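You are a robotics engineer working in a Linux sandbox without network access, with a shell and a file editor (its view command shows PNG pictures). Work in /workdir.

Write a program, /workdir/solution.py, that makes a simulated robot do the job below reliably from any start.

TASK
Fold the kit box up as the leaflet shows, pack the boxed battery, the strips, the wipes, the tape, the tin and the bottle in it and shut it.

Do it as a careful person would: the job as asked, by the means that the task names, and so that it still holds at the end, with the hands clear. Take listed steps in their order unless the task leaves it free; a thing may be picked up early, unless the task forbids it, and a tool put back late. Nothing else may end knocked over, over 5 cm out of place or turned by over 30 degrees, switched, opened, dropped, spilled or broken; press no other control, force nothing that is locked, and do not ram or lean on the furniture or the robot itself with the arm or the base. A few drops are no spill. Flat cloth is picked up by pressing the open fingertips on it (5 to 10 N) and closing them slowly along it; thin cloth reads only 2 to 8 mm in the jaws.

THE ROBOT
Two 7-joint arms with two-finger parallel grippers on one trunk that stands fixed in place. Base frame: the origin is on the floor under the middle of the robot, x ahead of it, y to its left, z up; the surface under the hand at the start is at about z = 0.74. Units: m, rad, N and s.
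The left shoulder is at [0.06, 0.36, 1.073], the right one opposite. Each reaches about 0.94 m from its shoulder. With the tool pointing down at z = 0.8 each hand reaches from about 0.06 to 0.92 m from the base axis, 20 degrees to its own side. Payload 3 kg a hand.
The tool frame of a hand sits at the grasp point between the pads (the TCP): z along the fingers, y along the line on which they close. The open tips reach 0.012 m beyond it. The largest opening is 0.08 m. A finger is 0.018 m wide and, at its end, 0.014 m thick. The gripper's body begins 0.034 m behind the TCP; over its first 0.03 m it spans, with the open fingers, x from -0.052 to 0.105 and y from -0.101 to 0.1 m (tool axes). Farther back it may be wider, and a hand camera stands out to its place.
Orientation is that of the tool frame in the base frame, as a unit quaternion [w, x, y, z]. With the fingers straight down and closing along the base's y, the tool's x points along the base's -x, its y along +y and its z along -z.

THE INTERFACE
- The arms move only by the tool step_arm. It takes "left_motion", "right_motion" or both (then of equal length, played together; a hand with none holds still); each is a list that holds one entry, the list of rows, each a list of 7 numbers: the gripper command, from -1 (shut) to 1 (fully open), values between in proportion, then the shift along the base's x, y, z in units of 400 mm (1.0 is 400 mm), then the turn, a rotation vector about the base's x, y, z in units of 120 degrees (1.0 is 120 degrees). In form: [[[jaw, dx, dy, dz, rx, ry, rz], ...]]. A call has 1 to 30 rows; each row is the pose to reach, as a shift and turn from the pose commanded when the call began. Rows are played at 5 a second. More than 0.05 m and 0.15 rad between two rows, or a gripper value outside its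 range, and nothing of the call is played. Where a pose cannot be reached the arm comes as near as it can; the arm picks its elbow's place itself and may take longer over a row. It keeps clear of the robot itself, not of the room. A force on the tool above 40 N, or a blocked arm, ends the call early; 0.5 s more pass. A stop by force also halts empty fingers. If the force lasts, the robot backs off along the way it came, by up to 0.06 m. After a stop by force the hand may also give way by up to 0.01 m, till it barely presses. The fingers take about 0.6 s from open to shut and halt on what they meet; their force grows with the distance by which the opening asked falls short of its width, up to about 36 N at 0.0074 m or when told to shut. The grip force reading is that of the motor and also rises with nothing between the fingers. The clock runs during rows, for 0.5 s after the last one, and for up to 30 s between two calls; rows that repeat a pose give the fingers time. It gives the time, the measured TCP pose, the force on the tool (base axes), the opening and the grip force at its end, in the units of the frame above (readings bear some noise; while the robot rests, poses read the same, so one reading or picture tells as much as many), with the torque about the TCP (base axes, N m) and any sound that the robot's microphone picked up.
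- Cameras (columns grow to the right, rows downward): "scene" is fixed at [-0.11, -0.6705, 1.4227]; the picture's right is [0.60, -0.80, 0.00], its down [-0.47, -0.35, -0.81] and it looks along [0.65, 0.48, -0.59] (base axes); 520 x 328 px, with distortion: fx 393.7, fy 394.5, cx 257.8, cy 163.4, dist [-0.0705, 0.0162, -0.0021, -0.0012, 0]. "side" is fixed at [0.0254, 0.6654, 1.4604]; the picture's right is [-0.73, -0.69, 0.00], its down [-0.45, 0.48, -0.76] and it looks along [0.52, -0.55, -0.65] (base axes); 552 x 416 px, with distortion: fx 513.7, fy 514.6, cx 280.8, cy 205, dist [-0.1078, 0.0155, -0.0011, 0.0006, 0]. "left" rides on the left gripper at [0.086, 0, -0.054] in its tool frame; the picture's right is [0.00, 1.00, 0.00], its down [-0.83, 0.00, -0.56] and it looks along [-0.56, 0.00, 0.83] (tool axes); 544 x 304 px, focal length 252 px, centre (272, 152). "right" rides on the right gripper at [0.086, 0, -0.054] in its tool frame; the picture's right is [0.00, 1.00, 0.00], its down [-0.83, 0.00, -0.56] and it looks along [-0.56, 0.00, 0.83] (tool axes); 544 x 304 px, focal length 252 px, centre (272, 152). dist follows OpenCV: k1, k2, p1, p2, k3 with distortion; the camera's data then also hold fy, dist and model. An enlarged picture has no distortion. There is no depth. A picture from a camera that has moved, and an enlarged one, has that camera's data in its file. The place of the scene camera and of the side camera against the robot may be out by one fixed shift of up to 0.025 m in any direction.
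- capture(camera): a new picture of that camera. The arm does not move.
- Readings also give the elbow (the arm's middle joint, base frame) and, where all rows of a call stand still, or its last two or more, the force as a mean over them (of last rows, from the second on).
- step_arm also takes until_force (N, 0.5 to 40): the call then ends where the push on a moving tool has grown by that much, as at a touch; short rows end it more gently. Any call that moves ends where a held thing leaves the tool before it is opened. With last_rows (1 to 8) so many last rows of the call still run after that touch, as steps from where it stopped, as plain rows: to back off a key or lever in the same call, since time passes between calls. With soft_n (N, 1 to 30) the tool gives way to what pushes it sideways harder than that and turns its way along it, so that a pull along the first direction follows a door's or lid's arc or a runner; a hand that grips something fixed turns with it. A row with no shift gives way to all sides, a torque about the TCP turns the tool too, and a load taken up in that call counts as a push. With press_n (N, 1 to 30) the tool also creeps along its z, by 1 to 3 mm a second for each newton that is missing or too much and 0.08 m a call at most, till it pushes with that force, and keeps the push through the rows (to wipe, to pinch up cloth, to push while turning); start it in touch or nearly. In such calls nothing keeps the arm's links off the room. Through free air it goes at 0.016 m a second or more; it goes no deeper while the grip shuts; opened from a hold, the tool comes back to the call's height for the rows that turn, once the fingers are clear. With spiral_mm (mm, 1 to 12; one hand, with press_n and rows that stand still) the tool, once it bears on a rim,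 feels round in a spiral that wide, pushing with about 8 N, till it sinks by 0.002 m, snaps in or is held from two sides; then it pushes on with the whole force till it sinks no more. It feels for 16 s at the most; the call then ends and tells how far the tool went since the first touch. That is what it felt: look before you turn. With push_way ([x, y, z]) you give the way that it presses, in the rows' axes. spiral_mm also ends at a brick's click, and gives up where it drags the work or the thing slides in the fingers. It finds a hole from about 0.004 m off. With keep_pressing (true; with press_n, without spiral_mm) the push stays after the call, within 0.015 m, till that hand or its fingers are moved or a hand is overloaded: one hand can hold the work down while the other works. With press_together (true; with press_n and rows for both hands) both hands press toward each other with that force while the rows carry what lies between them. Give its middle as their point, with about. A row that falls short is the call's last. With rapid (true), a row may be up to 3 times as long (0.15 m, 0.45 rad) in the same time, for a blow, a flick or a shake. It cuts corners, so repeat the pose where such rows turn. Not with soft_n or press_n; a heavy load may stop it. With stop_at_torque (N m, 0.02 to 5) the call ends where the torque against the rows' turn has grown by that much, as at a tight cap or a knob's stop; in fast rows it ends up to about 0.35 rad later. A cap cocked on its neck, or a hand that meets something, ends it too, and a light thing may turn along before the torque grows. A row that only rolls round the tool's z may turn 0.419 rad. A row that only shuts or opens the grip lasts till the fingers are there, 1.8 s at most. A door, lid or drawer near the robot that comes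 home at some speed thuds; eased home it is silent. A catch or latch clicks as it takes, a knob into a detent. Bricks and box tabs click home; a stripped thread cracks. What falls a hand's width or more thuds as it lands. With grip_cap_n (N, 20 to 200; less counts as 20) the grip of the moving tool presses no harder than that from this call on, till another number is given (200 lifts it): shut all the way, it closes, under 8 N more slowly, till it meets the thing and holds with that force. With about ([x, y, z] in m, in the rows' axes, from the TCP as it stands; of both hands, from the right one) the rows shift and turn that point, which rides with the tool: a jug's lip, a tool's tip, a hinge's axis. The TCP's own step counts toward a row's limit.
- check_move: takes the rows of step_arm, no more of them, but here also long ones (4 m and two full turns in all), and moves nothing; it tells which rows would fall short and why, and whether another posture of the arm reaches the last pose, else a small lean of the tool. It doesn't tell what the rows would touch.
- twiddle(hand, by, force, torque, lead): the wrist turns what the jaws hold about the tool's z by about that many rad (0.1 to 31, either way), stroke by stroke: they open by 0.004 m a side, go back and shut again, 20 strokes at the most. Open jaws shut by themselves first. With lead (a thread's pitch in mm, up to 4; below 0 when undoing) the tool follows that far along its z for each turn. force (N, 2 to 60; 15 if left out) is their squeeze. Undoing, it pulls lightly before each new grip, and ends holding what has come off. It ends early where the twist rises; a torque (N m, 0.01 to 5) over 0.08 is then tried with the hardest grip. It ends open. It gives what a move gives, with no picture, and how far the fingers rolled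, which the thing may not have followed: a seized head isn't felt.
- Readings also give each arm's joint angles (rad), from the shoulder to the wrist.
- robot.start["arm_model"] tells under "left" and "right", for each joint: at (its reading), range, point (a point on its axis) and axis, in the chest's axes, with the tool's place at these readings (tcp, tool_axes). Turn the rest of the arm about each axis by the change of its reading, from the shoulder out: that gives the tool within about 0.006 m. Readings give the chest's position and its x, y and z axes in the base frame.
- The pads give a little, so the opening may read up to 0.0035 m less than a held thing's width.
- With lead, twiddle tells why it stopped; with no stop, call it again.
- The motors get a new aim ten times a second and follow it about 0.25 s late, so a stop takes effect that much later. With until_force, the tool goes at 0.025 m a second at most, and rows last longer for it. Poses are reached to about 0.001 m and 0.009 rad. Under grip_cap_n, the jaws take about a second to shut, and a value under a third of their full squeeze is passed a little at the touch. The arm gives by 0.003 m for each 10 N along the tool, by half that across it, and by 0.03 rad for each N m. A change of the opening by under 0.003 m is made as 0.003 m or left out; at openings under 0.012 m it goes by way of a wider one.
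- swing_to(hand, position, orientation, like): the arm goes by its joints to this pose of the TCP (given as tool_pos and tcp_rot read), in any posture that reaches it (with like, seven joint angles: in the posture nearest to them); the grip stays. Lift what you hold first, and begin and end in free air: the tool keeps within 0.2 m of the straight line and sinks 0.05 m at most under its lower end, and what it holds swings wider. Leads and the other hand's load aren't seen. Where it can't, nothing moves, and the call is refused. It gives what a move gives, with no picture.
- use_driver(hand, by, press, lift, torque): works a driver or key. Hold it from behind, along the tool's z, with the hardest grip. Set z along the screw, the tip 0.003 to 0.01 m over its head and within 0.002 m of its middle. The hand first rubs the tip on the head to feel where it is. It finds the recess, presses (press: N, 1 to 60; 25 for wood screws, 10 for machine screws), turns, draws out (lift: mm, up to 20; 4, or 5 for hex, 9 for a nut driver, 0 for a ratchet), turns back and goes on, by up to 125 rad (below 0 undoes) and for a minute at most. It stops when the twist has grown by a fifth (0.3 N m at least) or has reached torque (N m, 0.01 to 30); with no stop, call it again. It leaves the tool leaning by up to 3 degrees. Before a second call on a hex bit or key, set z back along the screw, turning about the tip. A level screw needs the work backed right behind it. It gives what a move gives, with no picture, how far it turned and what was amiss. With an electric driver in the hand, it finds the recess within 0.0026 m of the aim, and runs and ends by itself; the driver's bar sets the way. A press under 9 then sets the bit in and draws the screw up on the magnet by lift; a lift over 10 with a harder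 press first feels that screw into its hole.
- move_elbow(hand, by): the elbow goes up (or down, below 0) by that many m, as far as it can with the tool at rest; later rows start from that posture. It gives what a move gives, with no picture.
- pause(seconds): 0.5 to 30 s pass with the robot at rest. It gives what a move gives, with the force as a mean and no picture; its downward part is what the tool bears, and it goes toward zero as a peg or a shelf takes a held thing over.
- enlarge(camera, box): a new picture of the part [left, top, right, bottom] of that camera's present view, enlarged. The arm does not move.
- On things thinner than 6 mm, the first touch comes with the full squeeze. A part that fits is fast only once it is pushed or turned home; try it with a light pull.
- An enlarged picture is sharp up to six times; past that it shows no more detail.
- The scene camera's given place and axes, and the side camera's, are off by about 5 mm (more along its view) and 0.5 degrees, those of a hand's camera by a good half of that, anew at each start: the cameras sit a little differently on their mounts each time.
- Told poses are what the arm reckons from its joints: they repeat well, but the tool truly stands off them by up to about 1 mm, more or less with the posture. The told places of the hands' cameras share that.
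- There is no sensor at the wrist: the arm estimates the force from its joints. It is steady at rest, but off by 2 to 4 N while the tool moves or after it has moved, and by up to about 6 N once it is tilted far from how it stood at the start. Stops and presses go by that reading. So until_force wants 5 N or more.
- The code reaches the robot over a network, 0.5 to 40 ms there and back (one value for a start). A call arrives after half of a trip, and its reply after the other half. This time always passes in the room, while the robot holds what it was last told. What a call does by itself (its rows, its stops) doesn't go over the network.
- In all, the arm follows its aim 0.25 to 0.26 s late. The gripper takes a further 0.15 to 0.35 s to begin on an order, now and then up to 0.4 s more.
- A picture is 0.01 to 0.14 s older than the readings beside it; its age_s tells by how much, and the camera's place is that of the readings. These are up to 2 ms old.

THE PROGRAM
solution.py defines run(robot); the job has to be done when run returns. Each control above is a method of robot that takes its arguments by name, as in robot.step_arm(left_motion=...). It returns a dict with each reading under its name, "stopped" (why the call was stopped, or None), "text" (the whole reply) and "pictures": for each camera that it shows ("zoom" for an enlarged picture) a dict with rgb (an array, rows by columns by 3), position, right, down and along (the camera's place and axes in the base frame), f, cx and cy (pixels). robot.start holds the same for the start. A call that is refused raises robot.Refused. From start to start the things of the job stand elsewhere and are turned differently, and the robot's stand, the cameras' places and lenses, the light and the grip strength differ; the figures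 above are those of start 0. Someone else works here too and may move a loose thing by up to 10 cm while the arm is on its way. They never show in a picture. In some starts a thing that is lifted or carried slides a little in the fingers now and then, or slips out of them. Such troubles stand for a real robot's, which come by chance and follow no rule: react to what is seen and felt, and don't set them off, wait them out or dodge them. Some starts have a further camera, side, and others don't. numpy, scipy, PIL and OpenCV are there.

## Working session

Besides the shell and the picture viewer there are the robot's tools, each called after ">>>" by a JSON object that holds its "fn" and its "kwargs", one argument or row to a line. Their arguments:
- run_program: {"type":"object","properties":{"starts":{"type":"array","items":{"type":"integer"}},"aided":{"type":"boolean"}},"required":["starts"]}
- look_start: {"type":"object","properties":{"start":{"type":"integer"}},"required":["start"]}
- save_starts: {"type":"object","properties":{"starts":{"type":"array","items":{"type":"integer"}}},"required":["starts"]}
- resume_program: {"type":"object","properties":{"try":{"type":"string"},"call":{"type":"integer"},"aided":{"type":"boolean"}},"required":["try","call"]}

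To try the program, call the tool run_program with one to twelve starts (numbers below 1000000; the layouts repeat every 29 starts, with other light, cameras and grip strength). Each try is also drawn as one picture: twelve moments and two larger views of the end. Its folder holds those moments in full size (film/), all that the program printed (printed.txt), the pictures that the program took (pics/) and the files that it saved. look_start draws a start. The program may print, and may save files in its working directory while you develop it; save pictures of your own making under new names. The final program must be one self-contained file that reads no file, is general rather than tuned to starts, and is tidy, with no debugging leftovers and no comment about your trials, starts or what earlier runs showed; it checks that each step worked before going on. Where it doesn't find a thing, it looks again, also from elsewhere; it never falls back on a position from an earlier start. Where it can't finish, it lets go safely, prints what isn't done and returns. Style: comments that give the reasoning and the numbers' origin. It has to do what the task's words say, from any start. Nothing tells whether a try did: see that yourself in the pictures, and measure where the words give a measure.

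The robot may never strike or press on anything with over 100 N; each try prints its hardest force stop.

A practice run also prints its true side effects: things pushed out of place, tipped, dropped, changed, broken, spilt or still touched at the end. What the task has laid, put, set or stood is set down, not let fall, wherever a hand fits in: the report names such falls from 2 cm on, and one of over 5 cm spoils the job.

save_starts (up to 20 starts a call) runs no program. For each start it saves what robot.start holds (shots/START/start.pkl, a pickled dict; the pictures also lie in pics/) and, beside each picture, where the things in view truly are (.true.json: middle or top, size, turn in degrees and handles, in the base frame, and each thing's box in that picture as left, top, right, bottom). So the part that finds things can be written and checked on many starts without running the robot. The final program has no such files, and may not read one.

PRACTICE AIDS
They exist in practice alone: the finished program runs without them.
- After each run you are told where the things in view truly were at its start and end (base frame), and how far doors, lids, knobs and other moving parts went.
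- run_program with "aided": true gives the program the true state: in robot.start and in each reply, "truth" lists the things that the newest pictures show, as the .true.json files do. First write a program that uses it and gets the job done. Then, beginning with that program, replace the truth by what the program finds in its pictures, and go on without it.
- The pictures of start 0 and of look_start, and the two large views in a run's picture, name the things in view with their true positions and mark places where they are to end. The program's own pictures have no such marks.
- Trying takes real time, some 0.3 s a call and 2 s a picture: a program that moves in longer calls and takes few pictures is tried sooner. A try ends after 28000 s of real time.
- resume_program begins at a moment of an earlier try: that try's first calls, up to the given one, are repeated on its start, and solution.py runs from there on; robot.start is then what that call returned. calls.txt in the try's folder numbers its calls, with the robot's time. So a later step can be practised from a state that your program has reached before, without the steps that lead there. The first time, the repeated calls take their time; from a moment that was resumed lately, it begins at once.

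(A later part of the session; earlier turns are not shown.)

```bash
cd /workdir && ls dev && cat dev/core.py
```

```text
core.py
dbg.py
job.py
last.sh
layouts.py
lib0.py
mk.sh
mont.py
ortho.py
overview.py
piv.py
x.py
x1.py
x2.py
x3.py
x4.py
x5.py
x6.py
x7.py
import numpy as np
import cv2
from scipy.spatial.transform import Rotation

DEG = np.pi / 180
TIP = np.array([0.0, 0.0, 12.0])


def turn(axis, degrees):
    return Rotation.from_rotvec(np.array(axis, float) * degrees * DEG).as_matrix()


def sin(a):
    return np.sin(a * DEG)


def cos(a):
    return np.cos(a * DEG)


def heading(a):
    return np.array([cos(a), sin(a), 0.0])


def attitude(camera, lean=0.0, toward=0.0):
    """Fingers down, the camera side facing `camera`; the hand's top then leans `toward` (headings, degrees)."""
    x, z = heading(camera), np.array([0.0, 0.0, -1.0])
    return turn(heading(toward + 90), lean) @ np.column_stack([x, np.cross(z, x), z])


def jaw_for(opening):
    return float(np.clip(opening / 40.0 - 1, -1, 1))


class Frame:
    def __init__(self, x, y, yaw, mirror=False, z=740.0):
        self.origin, self.yaw, self.mirror = np.array([x, y, z], float), yaw, mirror
        self.axes = turn([0, 0, 1], yaw) @ np.diag([-1.0 if mirror else 1.0, 1, 1])
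        self.flip = np.diag([1, -1.0 if mirror else 1.0, 1])

    def point(self, p):
        return self.origin + self.axes @ np.array(p, float)

    def local(self, p):
        return self.axes.T @ (np.array(p, float) - self.origin)

    def way(self, d):
        return [float(a) for a in self.axes @ np.array(d, float)]

    def pose(self, p, R, part=TIP):
        """TCP pose that puts the tool's point `part` at p."""
        return self.point(np.array(p, float) - R @ np.array(part, float)), self.axes @ R @ self.flip

    def unpose(self, pose, part=TIP):
        R = self.axes.T @ pose[1] @ self.flip
        return self.local(pose[0]) + R @ np.array(part, float), R


class Arms:
    def __init__(self, robot):
        self.robot, self.last = robot, robot.start
        self.aim = {h: self.pose(h) for h in ('left', 'right')}
        self.jaw = {h: jaw_for(self.opening(h)) for h in ('left', 'right')}
        self.unsure = set()

    def pose(self, hand):
        w, x, y, z = self.last[hand + '_tcp_rot']
        return np.array(self.last[hand + '_tool_pos']) * 1000, Rotation.from_quat([x, y, z, w]).as_matrix()

    def opening(self, hand):
        return self.last[hand + '_opening'] * 1000

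    def force(self, hand):
        return np.array(self.last[hand + '_wrist_force'], float)

    def route(self, hand, poses, opening=None, step=40.0, twist=8.0):
        """Rows through the poses, at most `step` mm and `twist` degrees apart."""
        (p0, R0), rows, jaw = self.aim[hand], [], self.jaw[hand] if opening is None else jaw_for(opening)
        for pose in poses:
            p, R = pose[:2]
            jaw = jaw_for(pose[2]) if len(pose) > 2 else jaw
            w = Rotation.from_matrix(R @ R0.T).as_rotvec()
            n = int(max(1, np.ceil(np.linalg.norm(p - p0) / step), np.ceil(np.linalg.norm(w) / DEG / twist)))
            rows += [(p0 + (p - p0) * k / n, Rotation.from_rotvec(w * k / n).as_matrix() @ R0, jaw) for k in range(1, n + 1)]
            p0, R0 = p, R
        return rows

    def play(self, routes, **options):
        n = max(len(r) for r in routes.values())
        routes = {h: r + [r[-1]] * (n - len(r)) for h, r in routes.items()}
        done = 0
        while done < n:
            end, motions = min(n, done + 30), {}
            for hand, rows in routes.items():
                p0, R0 = self.aim[hand]
                motions[hand] = [[j, *((p - p0) / 400), *(Rotation.from_matrix(R @ R0.T).as_rotvec() / (120 * DEG))]
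                                 for p, R, j in rows[done:end]]
                wide = [k for k, row in enumerate(motions[hand]) if np.abs(row[1:]).max() > 0.99]
                end = min([end] + [done + k for k in wide])
            self.last = self.robot.step_arm(**{h + '_motion': [[[float(a) for a in row] for row in m[:end - done]]]
                                               for h, m in motions.items()}, **options)
            for hand, rows in routes.items():
                p, R, self.jaw[hand] = rows[end - 1]
                self.aim[hand] = (p, R)
                if 'press_n' in options:
                    way = np.array(options.get('push_way', R[:, 2]))
                    self.aim[hand] = (p + way * (way @ (self.pose(hand)[0] - p) - 0.25 * way @ self.force(hand)), R)
                    self.unsure.add(hand)
                if self.last['stopped']:
                    self.aim[hand] = self.pose(hand)
                    self.unsure.add(hand)
            if self.last['stopped']:
                return False
            done = end
        return True

    def move(self, hand, *poses, opening=None, step=40.0, twist=8.0, free=False, **options):
        ok = self.play({hand: self.route(hand, poses or [self.aim[hand]], opening, step, twist)}, **options)
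        if free and ok:
            self.resync(hand)
        return ok

    def resync(self, hand):
        if hand in self.unsure or np.linalg.norm(self.pose(hand)[0] - self.aim[hand][0]) > 1.5:
            self.aim[hand] = self.pose(hand)
            self.unsure.discard(hand)

    def pause(self, seconds):
        self.last = self.robot.pause(seconds=seconds)
```

```bash
cd /workdir && cat dev/dbg.py dev/job.py dev/x.py dev/mk.sh dev/last.sh
```

```text
import pickle, copy, time
from PIL import Image
def log(*a):
    with open('log.txt','a') as f: print(*a,file=f)
SH={'lid flap':'flap','right lid wing':'Rwing','left lid wing':'Lwing','lid':'lid','left front ear':'LFe','right front ear':'RFe','left back ear':'LBe','right back ear':'RBe','back wall':'back','left side':'Ls','right side':'Rs','front wall':'front','wall top':'top','inner wall':'inner'}
def things(r):
    t=r.get('truth') or []
    return t['things'] if isinstance(t,dict) else t
def tr(r):
    o={}
    for x in things(r):
        n=x['name']
        if n=='kit box': o['box']=(x['centre'],x['yaw'],x['tilt'])
        elif 'now' in x: o[SH[n[8:]]]=x['now']
    return o
class Spy:
    """counts calls, keeps the newest reply and the program state before each call"""
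    def __init__(s,robot,n0=0,states=None):
        s._r=robot; s.n=n0; s.start=robot.start; s.Refused=robot.Refused; s.reply=robot.start; s.states=states or {}; s.job=None
    def mark(s):
        if s.job is not None:
            a=s.job.arms
            s.states[s.n]=copy.deepcopy(dict(aim=a.aim,jaw=a.jaw,unsure=a.unsure,job={k:(('Frame',v.__dict__) if isinstance(v,Frame) else v) for k,v in s.job.__dict__.items() if k not in('arms','robot','eyes')}))
    def __getattr__(s,name):
        f=getattr(s._r,name)
        def call(**kw):
            s.mark(); r=f(**kw); s.n+=1; s.reply=r
            if r.get('stopped'): log(f'   #{s.n} STOP','touch' if 'as much as was asked' in r['stopped'] else r['stopped'][:160])
            for l in r.get('text','').split('\n'):
                if any(w in l.lower() for w in('sound','heard','short','click','thud')): log(f'   #{s.n} {l[:200]}')
            return r
        return call
    def dump(s):
        s.mark(); pickle.dump(s.states,open('states.pkl','wb'))
def show(job,tag,*hands,keys=None):
    a=job.arms; spy=a.robot; t=tr(spy.reply); s=f"#{spy.n} {tag}: t={a.last['clock']:.0f} "
    for h in hands:
        p,R=job.box.unpose(a.pose(h)); F=job.box.axes.T@a.force(h)
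        s+=f"{h[0]}({p[0]:.1f},{p[1]:.1f},{p[2]:.1f}) F({F[0]:.0f},{F[1]:.0f},{F[2]:.0f}) op{a.opening(h):.0f} "
    bx=t.pop('box',None)
    s+=(f"B={bx[0][0]*1000:.0f},{bx[0][1]*1000:.0f},{bx[0][2]*1000:.0f},{bx[1]:.0f},{bx[2]} " if bx else '')+' '.join(f'{k}={v:.0f}' for k,v in t.items() if abs(v)>1.5)
    log(s)
def dproj(c,P):
    d=np.array(P)/1000-c['position']; z=d@c['along']
    return c['cx']+c['f']*(d@c['right'])/z, c['cy']+c['f']*(d@c['down'])/z
SNAPS=[]
def snap(job,P,cam='scene',w=200,tag=''):
    spy=job.arms.robot
    if not hasattr(job,'cams'): job.cams={}
    if cam not in job.cams or cam in('left','right'):
        c=spy.capture(camera=cam)['pictures'][cam]; job.cams[cam]={k:v for k,v in c.items() if k!='rgb'}; job.cams[cam]['shape']=np.array(c['rgb']).shape
    c=job.cams[cam]; P=job.box.point(P); u,v=dproj(c,P); k=c['f']*w/1000/np.linalg.norm(P/1000-c['position']); H,W=c['shape'][:2]
    r=spy.enlarge(camera=cam,box=[int(max(0,u-k)),int(max(0,v-k*.62)),int(min(W,u+k)),int(min(H,v+k*.62))])
    im=cv2.resize(np.array(r['pictures']['zoom']['rgb'],np.uint8),(480,300),interpolation=cv2.INTER_AREA)
    cv2.putText(im,f'#{spy.n} {tag}',(4,16),0,0.55,(255,255,0),1,cv2.LINE_AA); SNAPS.append(im); return r
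def sheet(ims,name,cols=3):
    ims=list(ims)
    if not ims: return
    while len(ims)%cols and len(ims)>cols: ims.append(ims[0]*0)
    Image.fromarray(np.vstack([np.hstack(ims[i:i+cols]) for i in range(0,len(ims),cols)])).save(name)
def true_frame(r):
    """box pose from the truth, yaw refined with the pivots of parts hinged on the floor"""
    T={x['name']:x for x in things(r)}; b=T['kit box']; c=np.array(b['centre'][:2])*1000; yaw=b['yaw']
    P={'left side':(-106.5,0),'right side':(106.5,0),'front wall':(0,-89),'back wall':(0,89)}
    num=0; den=1/0.29**2
    for n,q in P.items():
        x=T.get('kit box '+n)
        if x:
            d=np.array(x['pivot'][:2])*1000-c; e=(np.degrees(np.arctan2(d[1],d[0])-np.arctan2(q[1],q[0]))-yaw+180)%360-180
            w=(np.hypot(*q)*np.pi/180/0.41)**2; num+=w*e; den+=w
    yaw+=num/den
    return Frame(c[0],c[1],yaw,mirror=abs((yaw+180)%360-180)<90)
def thaw(v):
    if isinstance(v,tuple) and len(v)==2 and isinstance(v[0],str) and v[0]=='Frame':
        f=Frame(0,0,0); f.__dict__.update(v[1]); return f
    return v
def harness(robot,make,body,resume=None):
    n0,states=0,None
    if resume:
        states={k:v for k,v in pickle.load(open(f'/workdir/runs/{resume[0]}/states.pkl','rb')).items() if k<=resume[1]}; n0=resume[1]
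    spy=Spy(robot,n0,states); job=make(spy)
    if resume:
        st=copy.deepcopy(states[n0]); a=job.arms; a.aim,a.jaw,a.unsure=st['aim'],st['jaw'],st['unsure']; job.__dict__.update({k:thaw(v) for k,v in st['job'].items()})
        if 'left_tool_pos' not in robot.start: pass
    spy.job=job
    try: body(job)
    finally:
        sheet(SNAPS,'s.png'); spy.dump()
class Job:
    def __init__(self, robot):
        self.robot, self.arms = robot, Arms(robot)

    def locate(self):
        self.box = true_frame(self.robot.reply)
        self.F, self.B = ('right', 'left') if self.box.mirror else ('left', 'right')

    def tip(self, hand, part=TIP):
        return self.box.unpose(self.arms.aim[hand], part)

    def lift(self, hand, height=110):
        p, R = self.tip(hand)
        self.arms.move(hand, self.box.pose([p[0], p[1], max(p[2], height)], R), free=True)

    def over(self, hand, p, R, opening=None, height=110, part=TIP):
        """To p from above, by way of the travelling height."""
        q, Q = self.tip(hand)
        at = self.box.pose
        above = np.array(p, float) - R @ (np.array(part) - TIP)
        above[2] = max(height, above[2])
        self.arms.move(hand, at([q[0], q[1], max(q[2], height)], Q), at(above, R) + ((opening,) if opening is not None else ()), free=True)
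        self.arms.move(hand, at(p, R, part), step=30, free=True)

    def touch(self, hand, p, R, part=TIP):
        for _ in range(3):
            through = self.arms.move(hand, self.box.pose(np.array(p) - [0, 0, 3], R, part), step=1.5, until_force=7)
            height = self.box.unpose(self.arms.pose(hand), part)[0][2]
            if through or height < p[2] + 1.5:
                break
        self.arms.aim[hand] = self.box.pose([p[0], p[1], height], R, part)
        return height

    def grab_edge(self, hand, holder, edge, out, R, push=13):
        """Sets the side of the shut fingers against the card's edge."""
        arms, at, o = self.arms, self.box.pose, heading(out)
        part = TIP + np.array([9, 13, 0]) * np.round(R.T @ -o)
        edge, up = np.array([edge[0], edge[1], 0.0]), np.array([0, 0, 1.0])
        self.over(hand, edge - o * 9 + up * 7, R, 0, part=part)
        top = self.touch(hand, edge - o * 9 + up * 3, R, part)
        log('top', top)
        arms.move(hand, at(edge - o * 9 + up * (top + 3), R, part), at(edge + o * 5 + up * (top + 3), R, part), step=8)
        arms.move(hand, *[at(edge + o * 5 + up * (top - d), R, part) for d in (0, 1, 1.6, 2.2)])
        show(self, 'down', hand)
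        if arms.force(holder)[2] < 15:
            self.bear(holder)
        arms.move(hand, at(edge - o * 0.5 + up * (top - 2.2), R, part), step=2)
        show(self, 'met', hand)
        arms.play({hand: arms.route(hand, [arms.aim[hand]] * 7)}, press_n=push, push_way=self.box.way(-o))
        show(self, 'preload', hand)
        return part

    def hold(self, hand, u, v, R, opening=0, push=25, top=3):
        low = max((R @ [a, b, 0])[2] for a in (-9, 9) for b in (-opening / 2 - 13, opening / 2 + 13))
        self.over(hand, [u, v, top + low + 5], R, opening)
        self.touch(hand, [u, v, top + low], R)
        self.bear(hand, push)

    def fold_flat(self, hand, holder, hinge, out, length, R, angle, hold=6):
        """hinge: point on the crease; out: heading from the crease to the free edge."""
        arms, at, o, up = self.arms, self.box.pose, heading(out), np.array([0, 0, 1.0])
        hinge = np.array([hinge[0], hinge[1], 0.0])
        way = self.box.way(-o)
        part = self.grab_edge(hand, holder, hinge + o * length, out, R)
        p = self.tip(hand, part)[0]
        arc = [at(p + up * length * sin(a) - o * length * (1 - cos(a)), R, part) for a in list(np.arange(1, 10, 1.25)) + list(np.arange(10, 33, 2)) + [32] * 4]
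        arms.play({hand: arms.route(hand, arc)}, press_n=13, push_way=way)
        show(self, 'lifted', hand)
        q = self.box.unpose(arms.pose(hand), part)[0]
        hinge += o * ((q - hinge) @ o - length * cos(32))
        show(self, f'shift {hinge}')
        arms.move(hand, at(q + o * 3 + up * 8, R, part), at(hinge + o * (length + 6) + up * (q[2] + 8), R, part), step=10, free=True)
        arms.move(hand, at(hinge + o * (length + 2) + up * 2.2, R, part), step=15)
        show(self, 'again', hand)
        p = self.tip(hand, part)[0]
        arc = [at(p + up * length * (sin(a) - sin(14)) - o * length * (cos(14) - cos(a)), R, part) for a in [14] * 5 + list(range(16, 61, 4))]
        arms.play({hand: arms.route(hand, arc)}, press_n=8, push_way=way)
        show(self, '60', hand)
        r = length - 12
        arc = [at(hinge + o * (length * cos(a) + 1.5) + up * (length * sin(a) - 11.5), R, part) for a in (68, 76, 84)]
        arc += [at(hinge + o * (r * cos(a) + 1.5 * sin(a)) + up * (1.5 + r * sin(a) - 1.5 * cos(a)), R, part) for a in np.linspace(92, angle, int((angle - 92) / 8) + 1)]
        arms.move(hand, *arc)
        show(self, 'folded', hand)
        arms.pause(hold)
        arms.move(hand, *arc[-2:2:-2], at(hinge + o * 20 + up * r, R, part), free=True)
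        show(self, 'released', hand)


    def drag(self, hand, goal):
        arms, R, spot = self.arms, attitude(0), [0, 45, 3]
        self.hold(hand, 0, 45, R, opening=80, push=9)
        z = self.tip(hand)[0][2]
        arms.play({hand: arms.route(hand, [goal.pose([0, 45, z], R)] * 2, step=10, twist=3)}, press_n=9, push_way=[0, 0, -1])
        show(self, 'dragged', hand)
        self.box = goal
        self.lift(hand, 30)

    def fold_ear(self, hand, su, sv, angle=150, hold=6):
        arms, at = self.arms, self.box.pose
        tilt = turn([0, 1, 0], su * 4)
        foot = np.array([su * 106.5, sv * 85.7, 1.5])

        def grip(a, h=31):
            spin = turn([0, 0, 1], su * sv * a)
            return at(foot + tilt @ (spin @ [0, sv * 38, 0] + [0, 0, h]), tilt @ spin @ attitude(-90 * su * sv))
        p, R = self.box.unpose(grip(0))
        self.over(hand, p, R, 40, height=75)
        arms.move(hand, opening=0, grip_cap_n=20)
        show(self, 'pinched', hand)
        arms.move(hand, *[grip(a) for a in np.linspace(0, angle, 20)[1:]])
        show(self, 'ear', hand)
        arms.pause(hold)
        arms.move(hand, *[grip(a) for a in np.linspace(angle, 90, 9)[1:]])
        arms.move(hand, opening=30)
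        arms.move(hand, grip(90, 80), free=True)
        show(self, 'ear released', hand)



    def bear(self, hand, push=25):
        self.arms.play({hand: self.arms.route(hand, [self.arms.aim[hand]] * 3)}, press_n=push, keep_pressing=True, push_way=[0, 0, -1])

    def raise_front(self, hand, holder):
        arms, at, R = self.arms, self.box.pose, attitude(0)
        way = self.box.way([0, 1, 0])
        part = self.grab_edge(hand, holder, [0, -194.5], -90, R, 11)
        p = self.tip(hand, part)[0]
        arc = lambda h: at(p + [0, h * h / 190, h], R, part)
        arms.play({hand: arms.route(hand, [arc(h) for h in [1, 2, 3, 4, 6, 8] + list(range(10, 62, 3)) + [61] * 14])}, press_n=11, push_way=way)
        show(self, 'lifted', hand)
        q = self.box.unpose(arms.pose(hand), part)[0]
        p[1] = q[1] - 61 * 61 / 190
        arms.move(hand, *[arc(h) for h in (55, 48, 41, 34, 27)], at([0, -200, 24], R, part))
        show(self, 'eased', hand)
        arms.move(hand, at([0, -204, 24], R, part), at([0, -204, 4], R, part), step=10, free=True)
        show(self, 'again', hand)

    def roll(self, hand, holder):
        arms, at, R = self.arms, self.box.pose, attitude(0)
        part = TIP + [0, -13, 0]
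        way = self.box.way([0, 1, 0])
        arms.move(hand, at([0, -200, 13], R, part), at([0, -194, 13], R, part), step=4)
        arms.play({hand: arms.route(hand, [arms.aim[hand]] * 5)}, press_n=7, push_way=way)
        show(self, 'engaged', hand)
        p = self.tip(hand, part)[0]
        arms.play({hand: arms.route(hand, [at(p + [0, h * h / 130 + h * 0.3, h], R, part) for h in range(3, 53, 3)])}, press_n=7, push_way=way)
        show(self, 'up', hand)

        def state(front, top, inner, r, opening, lean):
            way = lambda a: np.array([0, -cos(a), sin(a)])
            slope = front + top + inner
            p = np.array([0, -89, 1.5]) + 50 * way(front) + 7 * way(front + top) + r * way(slope) + 1.5 * way(slope - 90)
            return at(p, attitude(0, lean, 90), TIP - [0, opening / 2 + 13, 0]) + (opening,)
        for s in ((48, 12, 11, 38, 0, 0), (66, 10, 9, 38, 0, 0), (83, 8, 7, 38, 0, 0), (91, 11, 9, 37, 25, 0), (92, 25, 13, 36, 50, 0), (91, 45, 13, 35, 50, 8),
                  (88, 58, 13, 34, 50, 15), (88, 72, 13, 34, 50, 25), (89, 78, 23, 34, 50, 33), (89, 78, 41, 34, 50, 42), (89, 80, 53, 34, 50, 45)):
            assert arms.move(hand, state(*s), step=5, twist=3)
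            show(self, f'roll {s}', hand)
        for inner, outer, w, lean in ((-64, -114, 37, 28), (-61, -106, 33, 12), (-60, -94, 29, 0), (-61, -92, 22, 0), (-63, -91, 14, 0)):
            assert arms.move(hand, at([0, inner, w], attitude(0, lean, 90), TIP - [0, (inner - outer) / 2, 0]) + (inner - outer,), step=3, twist=3)
            show(self, f'roll {inner}', hand)
        self.lift(holder)
        arms.move(hand, at([0, -81, 14], R) + (20,), step=4)
        show(self, 'closing', hand)
        arms.move(hand, at([0, -84.5, 14], R) + (0,), step=4, grip_cap_n=200)
        show(self, 'squeezed', hand)
        log(arms.last['text'])
        arms.move(hand, opening=30)
        show(self, 'open', hand)
        self.lift(hand)
        show(self, 'away', hand)

    def raise_lid(self, hand):
        arms, at = self.arms, self.box.pose
        pivot = np.array([0, 89, 1.5])

        def grip(a):
            spin = turn([1, 0, 0], a)
            return at(pivot + spin @ [0, 218 - 4, 24], turn([1, 0, 0], 8 + 0.6 * a) @ attitude(0))
        self.over(hand, *self.box.unpose(grip(0)), 40)
        arms.move(hand, opening=0, grip_cap_n=20)
        show(self, 'pinched', hand)
        arms.move(hand, *[grip(a) for a in range(3, 46, 3)])
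        show(self, 'raised', hand)
        arms.pause(3)
        arms.move(hand, *[grip(a) for a in range(42, 23, -3)])
        show(self, 'eased', hand)
        arms.move(hand, opening=40)
        show(self, 'open', hand)
        p, R = self.tip(hand)
        arms.move(hand, at(p - R[:, 2] * 40, R))
        show(self, 'clear', hand)
def body(j):
    F,B=j.F,j.B
    j.over(F,[0,-200,110],attitude(0))
    j.hold(B,0,20,attitude(0,10,90))
    snap(j,[0,-140,20],'side',150); j.locate(); show(j,'held',F,B)
    j.raise_front(F,B)
    j.hold(B,0,215,attitude(0,10,90),push=12)
    snap(j,[0,-140,20],'scene',100); j.locate(); show(j,'held',F,B)
    j.roll(F,B)
    j.over(B,[0,360,110],attitude(90))
    snap(j,[0,100,30],'scene',250); j.locate(); show(j,'front done',F,B)
    j.hold(F,0,215,attitude(-90,22,-90))
    snap(j,[0,260,20],'scene',150); j.locate(); show(j,'held',F,B)
    j.fold_flat(B,F,[0,307],90,41,attitude(90),168)
    j.over(B,[130,300,110],attitude(90))
    j.hold(F,-25,165,attitude(0,12,-90))
    snap(j,[0,260,20],'scene',150); j.locate(); show(j,'held',F,B)
    j.fold_flat(B,F,[102,272],0,41,attitude(90),168)
    j.over(B,[-130,300,110],attitude(90))
    j.hold(F,25,165,attitude(0,12,-90))
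    snap(j,[0,260,20],'scene',150); j.locate(); show(j,'held',F,B)
    j.fold_flat(B,F,[-102,272],180,41,attitude(90),168)
    j.lift(B)
    j.hold(F,0,0,attitude(0))
    snap(j,[0,260,20],'scene',150); j.locate(); show(j,'held',F,B)
def run(robot): harness(robot,Job,body,('018_start16',89))
#!/bin/bash
# usage: mk.sh files... ; builds solution.py
cd /workdir; cat dev/core.py dev/dbg.py "$@" > solution.py; python3 -c "import ast;ast.parse(open('solution.py').read())"; date +%T
#!/bin/bash
cd /workdir; date +%T; d=$(ls -d runs/* | tail -1); echo $d; cat $d/log.txt; grep -A12 Traceback $d/printed.txt; cp $d/s.png tmp/s.png 2>/dev/null; true
```

```bash
cd /workdir && ls runs && head -60 runs/028_start16/log.txt | cut -c1-260 && grep -n "" runs/026_start16/log.txt | tail -22 | cut -c1-260; ls start0/pics runs/028_start16
```

```text
002_start1
004_start15
005_start15
006_start16
007_start16
008_start16
009_start16
010_start16
011_start16
012_start16
013_start16
014_start16
015_start16
016_start16
017_start16
018_start16
019_start16
020_start16
021_start16
022_start16
023_start16
024_start16
025_start16
026_start16
027_start16
028_start16
#96 held: t=196 l(0.5,-199.6,110.7) F(-1,0,0) op0 r(0.5,20.1,3.4) F(8,6,25) op0 B=583,17,741,180,0 RBe=87 LBe=87 Rs=81 Ls=80 LFe=87
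   #99 STOP touch
top 3.526021921934232
#101 down: t=202 l(0.9,-212.5,0.4) F(0,1,0) op0 B=583,17,741,180,0 LBe=87 RBe=87 Ls=80 Rs=81 LFe=87
#102 met: t=203 l(0.2,-207.3,0.9) F(-1,-3,-0) op0 B=583,17,741,180,0 LBe=87 RBe=87 Ls=80 Rs=81 LFe=87
#103 preload: t=205 l(-0.0,-206.7,0.9) F(-0,-11,1) op0 B=583,17,741,180,0 LBe=87 RBe=87 Ls=80 Rs=81 LFe=87
#105 lifted: t=214 l(-0.2,-182.3,63.0) F(1,-10,6) op0 B=583,17,741,180,0 inner=14 top=15 front=24 LBe=87 RBe=87 Ls=80 Rs=81 RFe=87
#106 eased: t=216 l(0.1,-211.2,23.5) F(0,1,-0) op0 B=583,17,741,180,0 front=10 LBe=87 RBe=87 Ls=80 Rs=81 LFe=87
#107 again: t=217 l(0.6,-215.4,4.1) F(-1,-1,0) op0 B=583,17,741,180,0 front=10 LBe=87 RBe=87 Ls=80 Rs=81 LFe=87
   #110 STOP touch
#112 held: t=225 l(-0.3,-215.8,3.5) F(0,-0,-1) op0 r(0.4,215.5,3.9) F(6,1,13) op0 B=583,17,741,-180,0 front=10 RFe=87
#114 engaged: t=228 l(-0.1,-204.2,12.3) F(2,-7,1) op0 B=583,17,742,180,0 front=10 RFe=87
#115 up: t=232 l(-0.1,-180.4,63.2) F(-0,-6,-0) op0 B=583,17,742,180,1 inner=8 top=10 front=32 RFe=87
#116 roll (48, 12, 11, 38, 0, 0): t=234 l(-0.4,-154.0,81.0) F(-1,-6,3) op0 B=583,17,741,180,0 inner=12 top=14 front=47 RFe=87 LFe=87
#117 roll (66, 10, 9, 38, 0, 0): t=235 l(-0.6,-128.7,91.4) F(-3,-4,1) op0 B=583,17,742,180,0 inner=8 top=9 front=67 RFe=87 LFe=87
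#118 roll (83, 8, 7, 38, 0, 0): t=237 l(-0.5,-104.0,95.2) F(2,-3,0) op0 B=583,17,742,180,0 inner=6 top=7 front=83 RFe=88 LFe=88
#119 roll (91, 11, 9, 37, 25, 0): t=238 l(-0.5,-101.2,93.3) F(-1,-4,2) op25 B=583,17,742,180,0 inner=8 top=10 front=92 LFe=98 RFe=99
#120 roll (92, 25, 13, 36, 50, 0): t=239 l(-0.9,-100.6,87.2) F(1,-6,5) op49 B=583,17,741,180,0 inner=14 top=19 front=94 LFe=117 RFe=120
#121 roll (91, 45, 13, 35, 50, 8): t=240 l(-0.8,-90.3,82.6) F(1,-4,6) op50 B=583,17,741,180,0 inner=13 top=39 front=94 LFe=112 RFe=118
#122 roll (88, 58, 13, 34, 50, 15): t=242 l(-1.0,-88.1,82.3) F(-1,1,5) op50 B=583,17,741,180,0 inner=13 top=49 front=92 LFe=104 RFe=103
#123 roll (88, 72, 13, 34, 50, 25): t=243 l(-0.9,-82.2,78.9) F(2,-0,8) op50 B=583,17,741,180,0 inner=14 top=62 front=92 LFe=107 RFe=105
#124 roll (89, 78, 23, 34, 50, 33): t=244 l(-0.9,-78.9,74.1) F(2,-3,14) op49 B=583,17,741,180,0 top=58 inner=34 front=92 LFe=107 RFe=105
#125 roll (89, 78, 41, 34, 50, 42): t=245 l(-1.0,-77.6,72.1) F(2,-2,22) op48 B=583,17,741,180,0 top=42 inner=61 front=91 LFe=104 RFe=102
#126 roll (89, 80, 53, 34, 50, 45): t=246 l(-0.6,-82.6,59.3) F(-2,-0,6) op49 B=583,17,741,180,0 top=57 inner=74 front=91 LFe=94 RFe=94
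#127 roll -64: t=248 l(-0.7,-84.2,50.7) F(-0,2,6) op50 B=583,17,741,180,0 top=59 inner=72 front=87 LFe=89 RFe=89
#128 roll -61: t=250 l(-0.9,-81.0,39.7) F(-1,2,4) op45 B=583,17,742,180,0 top=58 inner=75 front=87 LFe=89 RFe=89
#129 roll -60: t=251 l(-1.0,-75.1,30.7) F(0,0,4) op34 B=583,17,741,180,0 inner=78 top=58 front=88 LFe=90 RFe=90
#130 roll -61: t=253 l(-0.9,-75.5,23.6) F(0,-2,4) op30 B=583,17,741,180,0 inner=88 front=89 top=58 LFe=91 RFe=91
#131 roll -63: t=255 l(-0.7,-77.2,14.6) F(-0,-3,4) op26 B=584,16,741,180,0 inner=101 front=90 top=57 RFe=91 LFe=91
   #133 STOP stopped in row 1 (left hand): the held thing left the tool; the commanded pose is now the measured one
#133 closing: t=258 l(-0.7,-81.1,13.8) F(-0,-0,1) op20 B=583,17,741,180,0 inner=109 front=89 top=56 LFe=90 RFe=90 Ls=87 Rs=87
#134 squeezed: t=259 l(0.7,-84.7,13.6) F(-1,-1,0) op9 B=582,16,742,180,0 front=90 inner=120 top=59 LFe=90 RFe=90 Ls=88 Rs=88
clock: 259.1
left_tool_pos: [0.5823, 0.1017, 0.7656]
left_tcp_rot: [0.0, 0.0, 1.0, 0.001]
left_wrist_force: [0.8, 0.6, 0.4]
left_ft_torque: [0.36, -0.01, 0.12]
left_opening: 0.0087
left_finger_force: 40.8
left_joint angles: [0.405, 0.627, 0.049, 2.059, -0.07, 0.459, 0.508]
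left_elbow: [0.29, 0.2569, 1.2811]
right_tool_pos: [0.5825, -0.2007, 0.8591]
right_tcp_rot: [-0.002, 0.002, 0.996, 0.09]
right_wrist_force: [1.8, 0.8, -1.5]
right_ft_torque: [-0.01, 0.2, 0.01]
right_opening: 0.0
right_finger_force: 3.4
right_joint angles: [0.215, 0.326, 0.061, 2.26, 0.309, 0.529, 0.01]
right_elbow: [0.2339, -0.3171, 1.346]
left joints allow a turn about the tool's z of: [4.712, -2.269]
chest position: [-0.0001, -0.0, 1.0732]
chest axes: [[1.0, 0.0, 0.0], [0.0, 1.0, 0.0], [0.0, 0.0, 1.0]]
#135 open: t=260 l(0.4,-84.4,14.4) F(-1,1,1) op30 B=582,22,742,180,0 inner=106 front=89 top=50 LFe=90 RFe=90 Ls=88 Rs=88
#136 away: t=262 l(0.4,-84.4,110.0) F(1,-0,-0) op30 B=582,32,813,180,14 inner=100 front=88 top=47 LFe=89 RFe=89 Ls=87 Rs=87
#139 front done: t=265 l(-0.7,-69.3,109.9) F(-0,-0,-2) op30 r(-0.7,374.6,110.1) F(-3,0,-2) op0 B=582,32,813,180,14 inner=100 front=88 top=47 LFe=89 RFe=89 Ls=87 Rs=87 lid=2
   #141 STOP stopped in row 4 (left hand): the force on the tool passed its limit at 40 N (the readings are from after the stop); the commanded pose is now the measured one
   #142 STOP touch
   #143 STOP touch
   #144 STOP touch
#146 held: t=275 l(-0.4,-85.5,24.2) F(1,0,18) op9 r(-157.8,-82.7,110.1) F(-0,-3,-0) op0 B=498,-186,746,91,2 inner=120 front=90 top=59 RFe=90 LFe=90 Ls=88 Rs=88 RBe=86 LBe=86
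16:#119 roll (90, 110, 38, 5, 25): t=235 l(-0.0,-101.7,92.9) F(-0,-3,1) op25 B=583,17,742,180,0 inner=7 top=9 front=92 RFe=99 LFe=98
17:#120 roll (91, 125, 38, 10, 50): t=236 l(0.0,-103.6,83.9) F(-1,-4,3) op50 B=583,17,741,180,0 inner=12 top=15 front=94 LFe=113 RFe=118
18:#121 roll (90, 138, 38, 15, 50): t=237 l(-0.2,-95.9,76.0) F(2,-4,4) op50 B=583,17,741,-180,0 inner=13 top=23 front=95 LFe=120 RFe=124
19:#122 roll (86, 152, 38, 18, 50): t=238 l(-0.4,-90.6,67.8) F(-1,-1,7) op50 B=583,17,741,-180,0 top=35 inner=13 front=94 LFe=108 RFe=111
20:#123 roll (84, 162, 38, 18, 50): t=239 l(-0.7,-88.4,61.6) F(-0,-1,8) op50 B=583,17,741,-180,0 top=46 inner=13 front=92 RFe=102 LFe=103
21:#124 roll (84, 175, 25, 18, 50): t=240 l(-0.4,-86.2,55.4) F(1,0,9) op50 B=583,17,741,-180,0 top=57 inner=13 front=91 RFe=103 LFe=105
22:#125 roll (85, 190, 25, 15, 42): t=241 l(-0.4,-80.8,52.3) F(-1,1,13) op42 B=583,17,741,-180,0 top=67 inner=14 front=92 RFe=107 LFe=109
23:#126 roll (86, 208, 25, 10, 33): t=242 l(-0.6,-77.4,45.5) F(2,2,11) op33 B=583,17,741,-180,0 top=87 inner=16 front=90 LFe=105 RFe=104
24:#127 roll (87, 225, 25, 5, 26): t=244 l(-0.8,-76.1,46.0) F(5,-2,23) op28 B=583,17,741,-180,0 top=87 inner=19 front=90 LFe=104 RFe=102
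25:   #129 STOP stopped in row 3 (left hand): the force on the tool passed its limit at 47 N (the readings are from after the stop); the commanded pose is now the measured one
26:#129 slid: t=245 l(-3.0,-74.0,47.1) F(-3,-1,4) op31 B=584,17,741,180,0 top=84 inner=19 front=91 LFe=102 RFe=100
27:#130 slid: t=247 l(0.8,-74.7,11.7) F(-3,2,4) op34 B=584,17,741,180,0 inner=51 front=90 top=98 RFe=92 LFe=92
28:   #131 STOP stopped in row 2 (right hand): the force on the tool passed its limit at 40 N (the readings are from after the stop); the commanded pose is now the measured one
29:#131 closing: t=248 l(1.3,-77.4,11.3) F(-1,-1,2) op26 B=584,17,741,-180,0 inner=60 front=90 top=97 RFe=91 LFe=91
30:#132 closing: t=249 l(-0.1,-80.1,15.4) F(1,3,0) op24 B=585,19,744,180,1 inner=63 front=89 top=96 RFe=90 LFe=90
31:#133 squeezed: t=250 l(0.4,-85.1,13.8) F(1,-2,1) op9 B=585,16,742,180,0 front=90 inner=109 top=71 RFe=90 LFe=90
32:#134 squeezed: t=255 l(-0.2,-84.3,14.8) F(0,-1,-1) op9 B=585,15,742,180,0 front=90 inner=109 top=71 RFe=90 LFe=90
33:#135 tilted: t=256 l(0.3,-83.9,14.2) F(-3,2,-3) op9 B=585,15,747,180,4 front=90 inner=112 lid=3 top=68 RFe=90 LFe=90 back=-9 flap=2
34:#136 back: t=258 l(0.1,-85.0,14.1) F(-1,-1,-1) op9 B=585,16,742,180,0 front=90 inner=109 top=72 RFe=90 LFe=90
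35:#137 open: t=259 l(0.1,-85.0,14.1) F(-0,-1,-1) op30 B=585,16,741,180,0 front=90 inner=106 top=72 RFe=90 LFe=90
36:#138 away: t=260 l(0.8,-85.5,108.9) F(0,-2,-1) op30 B=585,16,742,180,0 top=73 inner=106 front=90 RFe=90
37:#139 end: t=260 l(0.8,-85.5,108.9) F(0,-2,-1) op30 r(-1.8,215.8,5.4) F(-3,-0,2) op0 B=585,16,742,180,0 top=73 inner=106 front=90 RFe=90
runs/028_start16:
calls.txt
film
film.png
log.txt
pics
printed.txt
s.png
solution.py
states.pkl

start0/pics:
000_left.json
000_left.png
000_right.json
000_right.png
000_scene.json
000_scene.png
000_side.json
000_side.png
```

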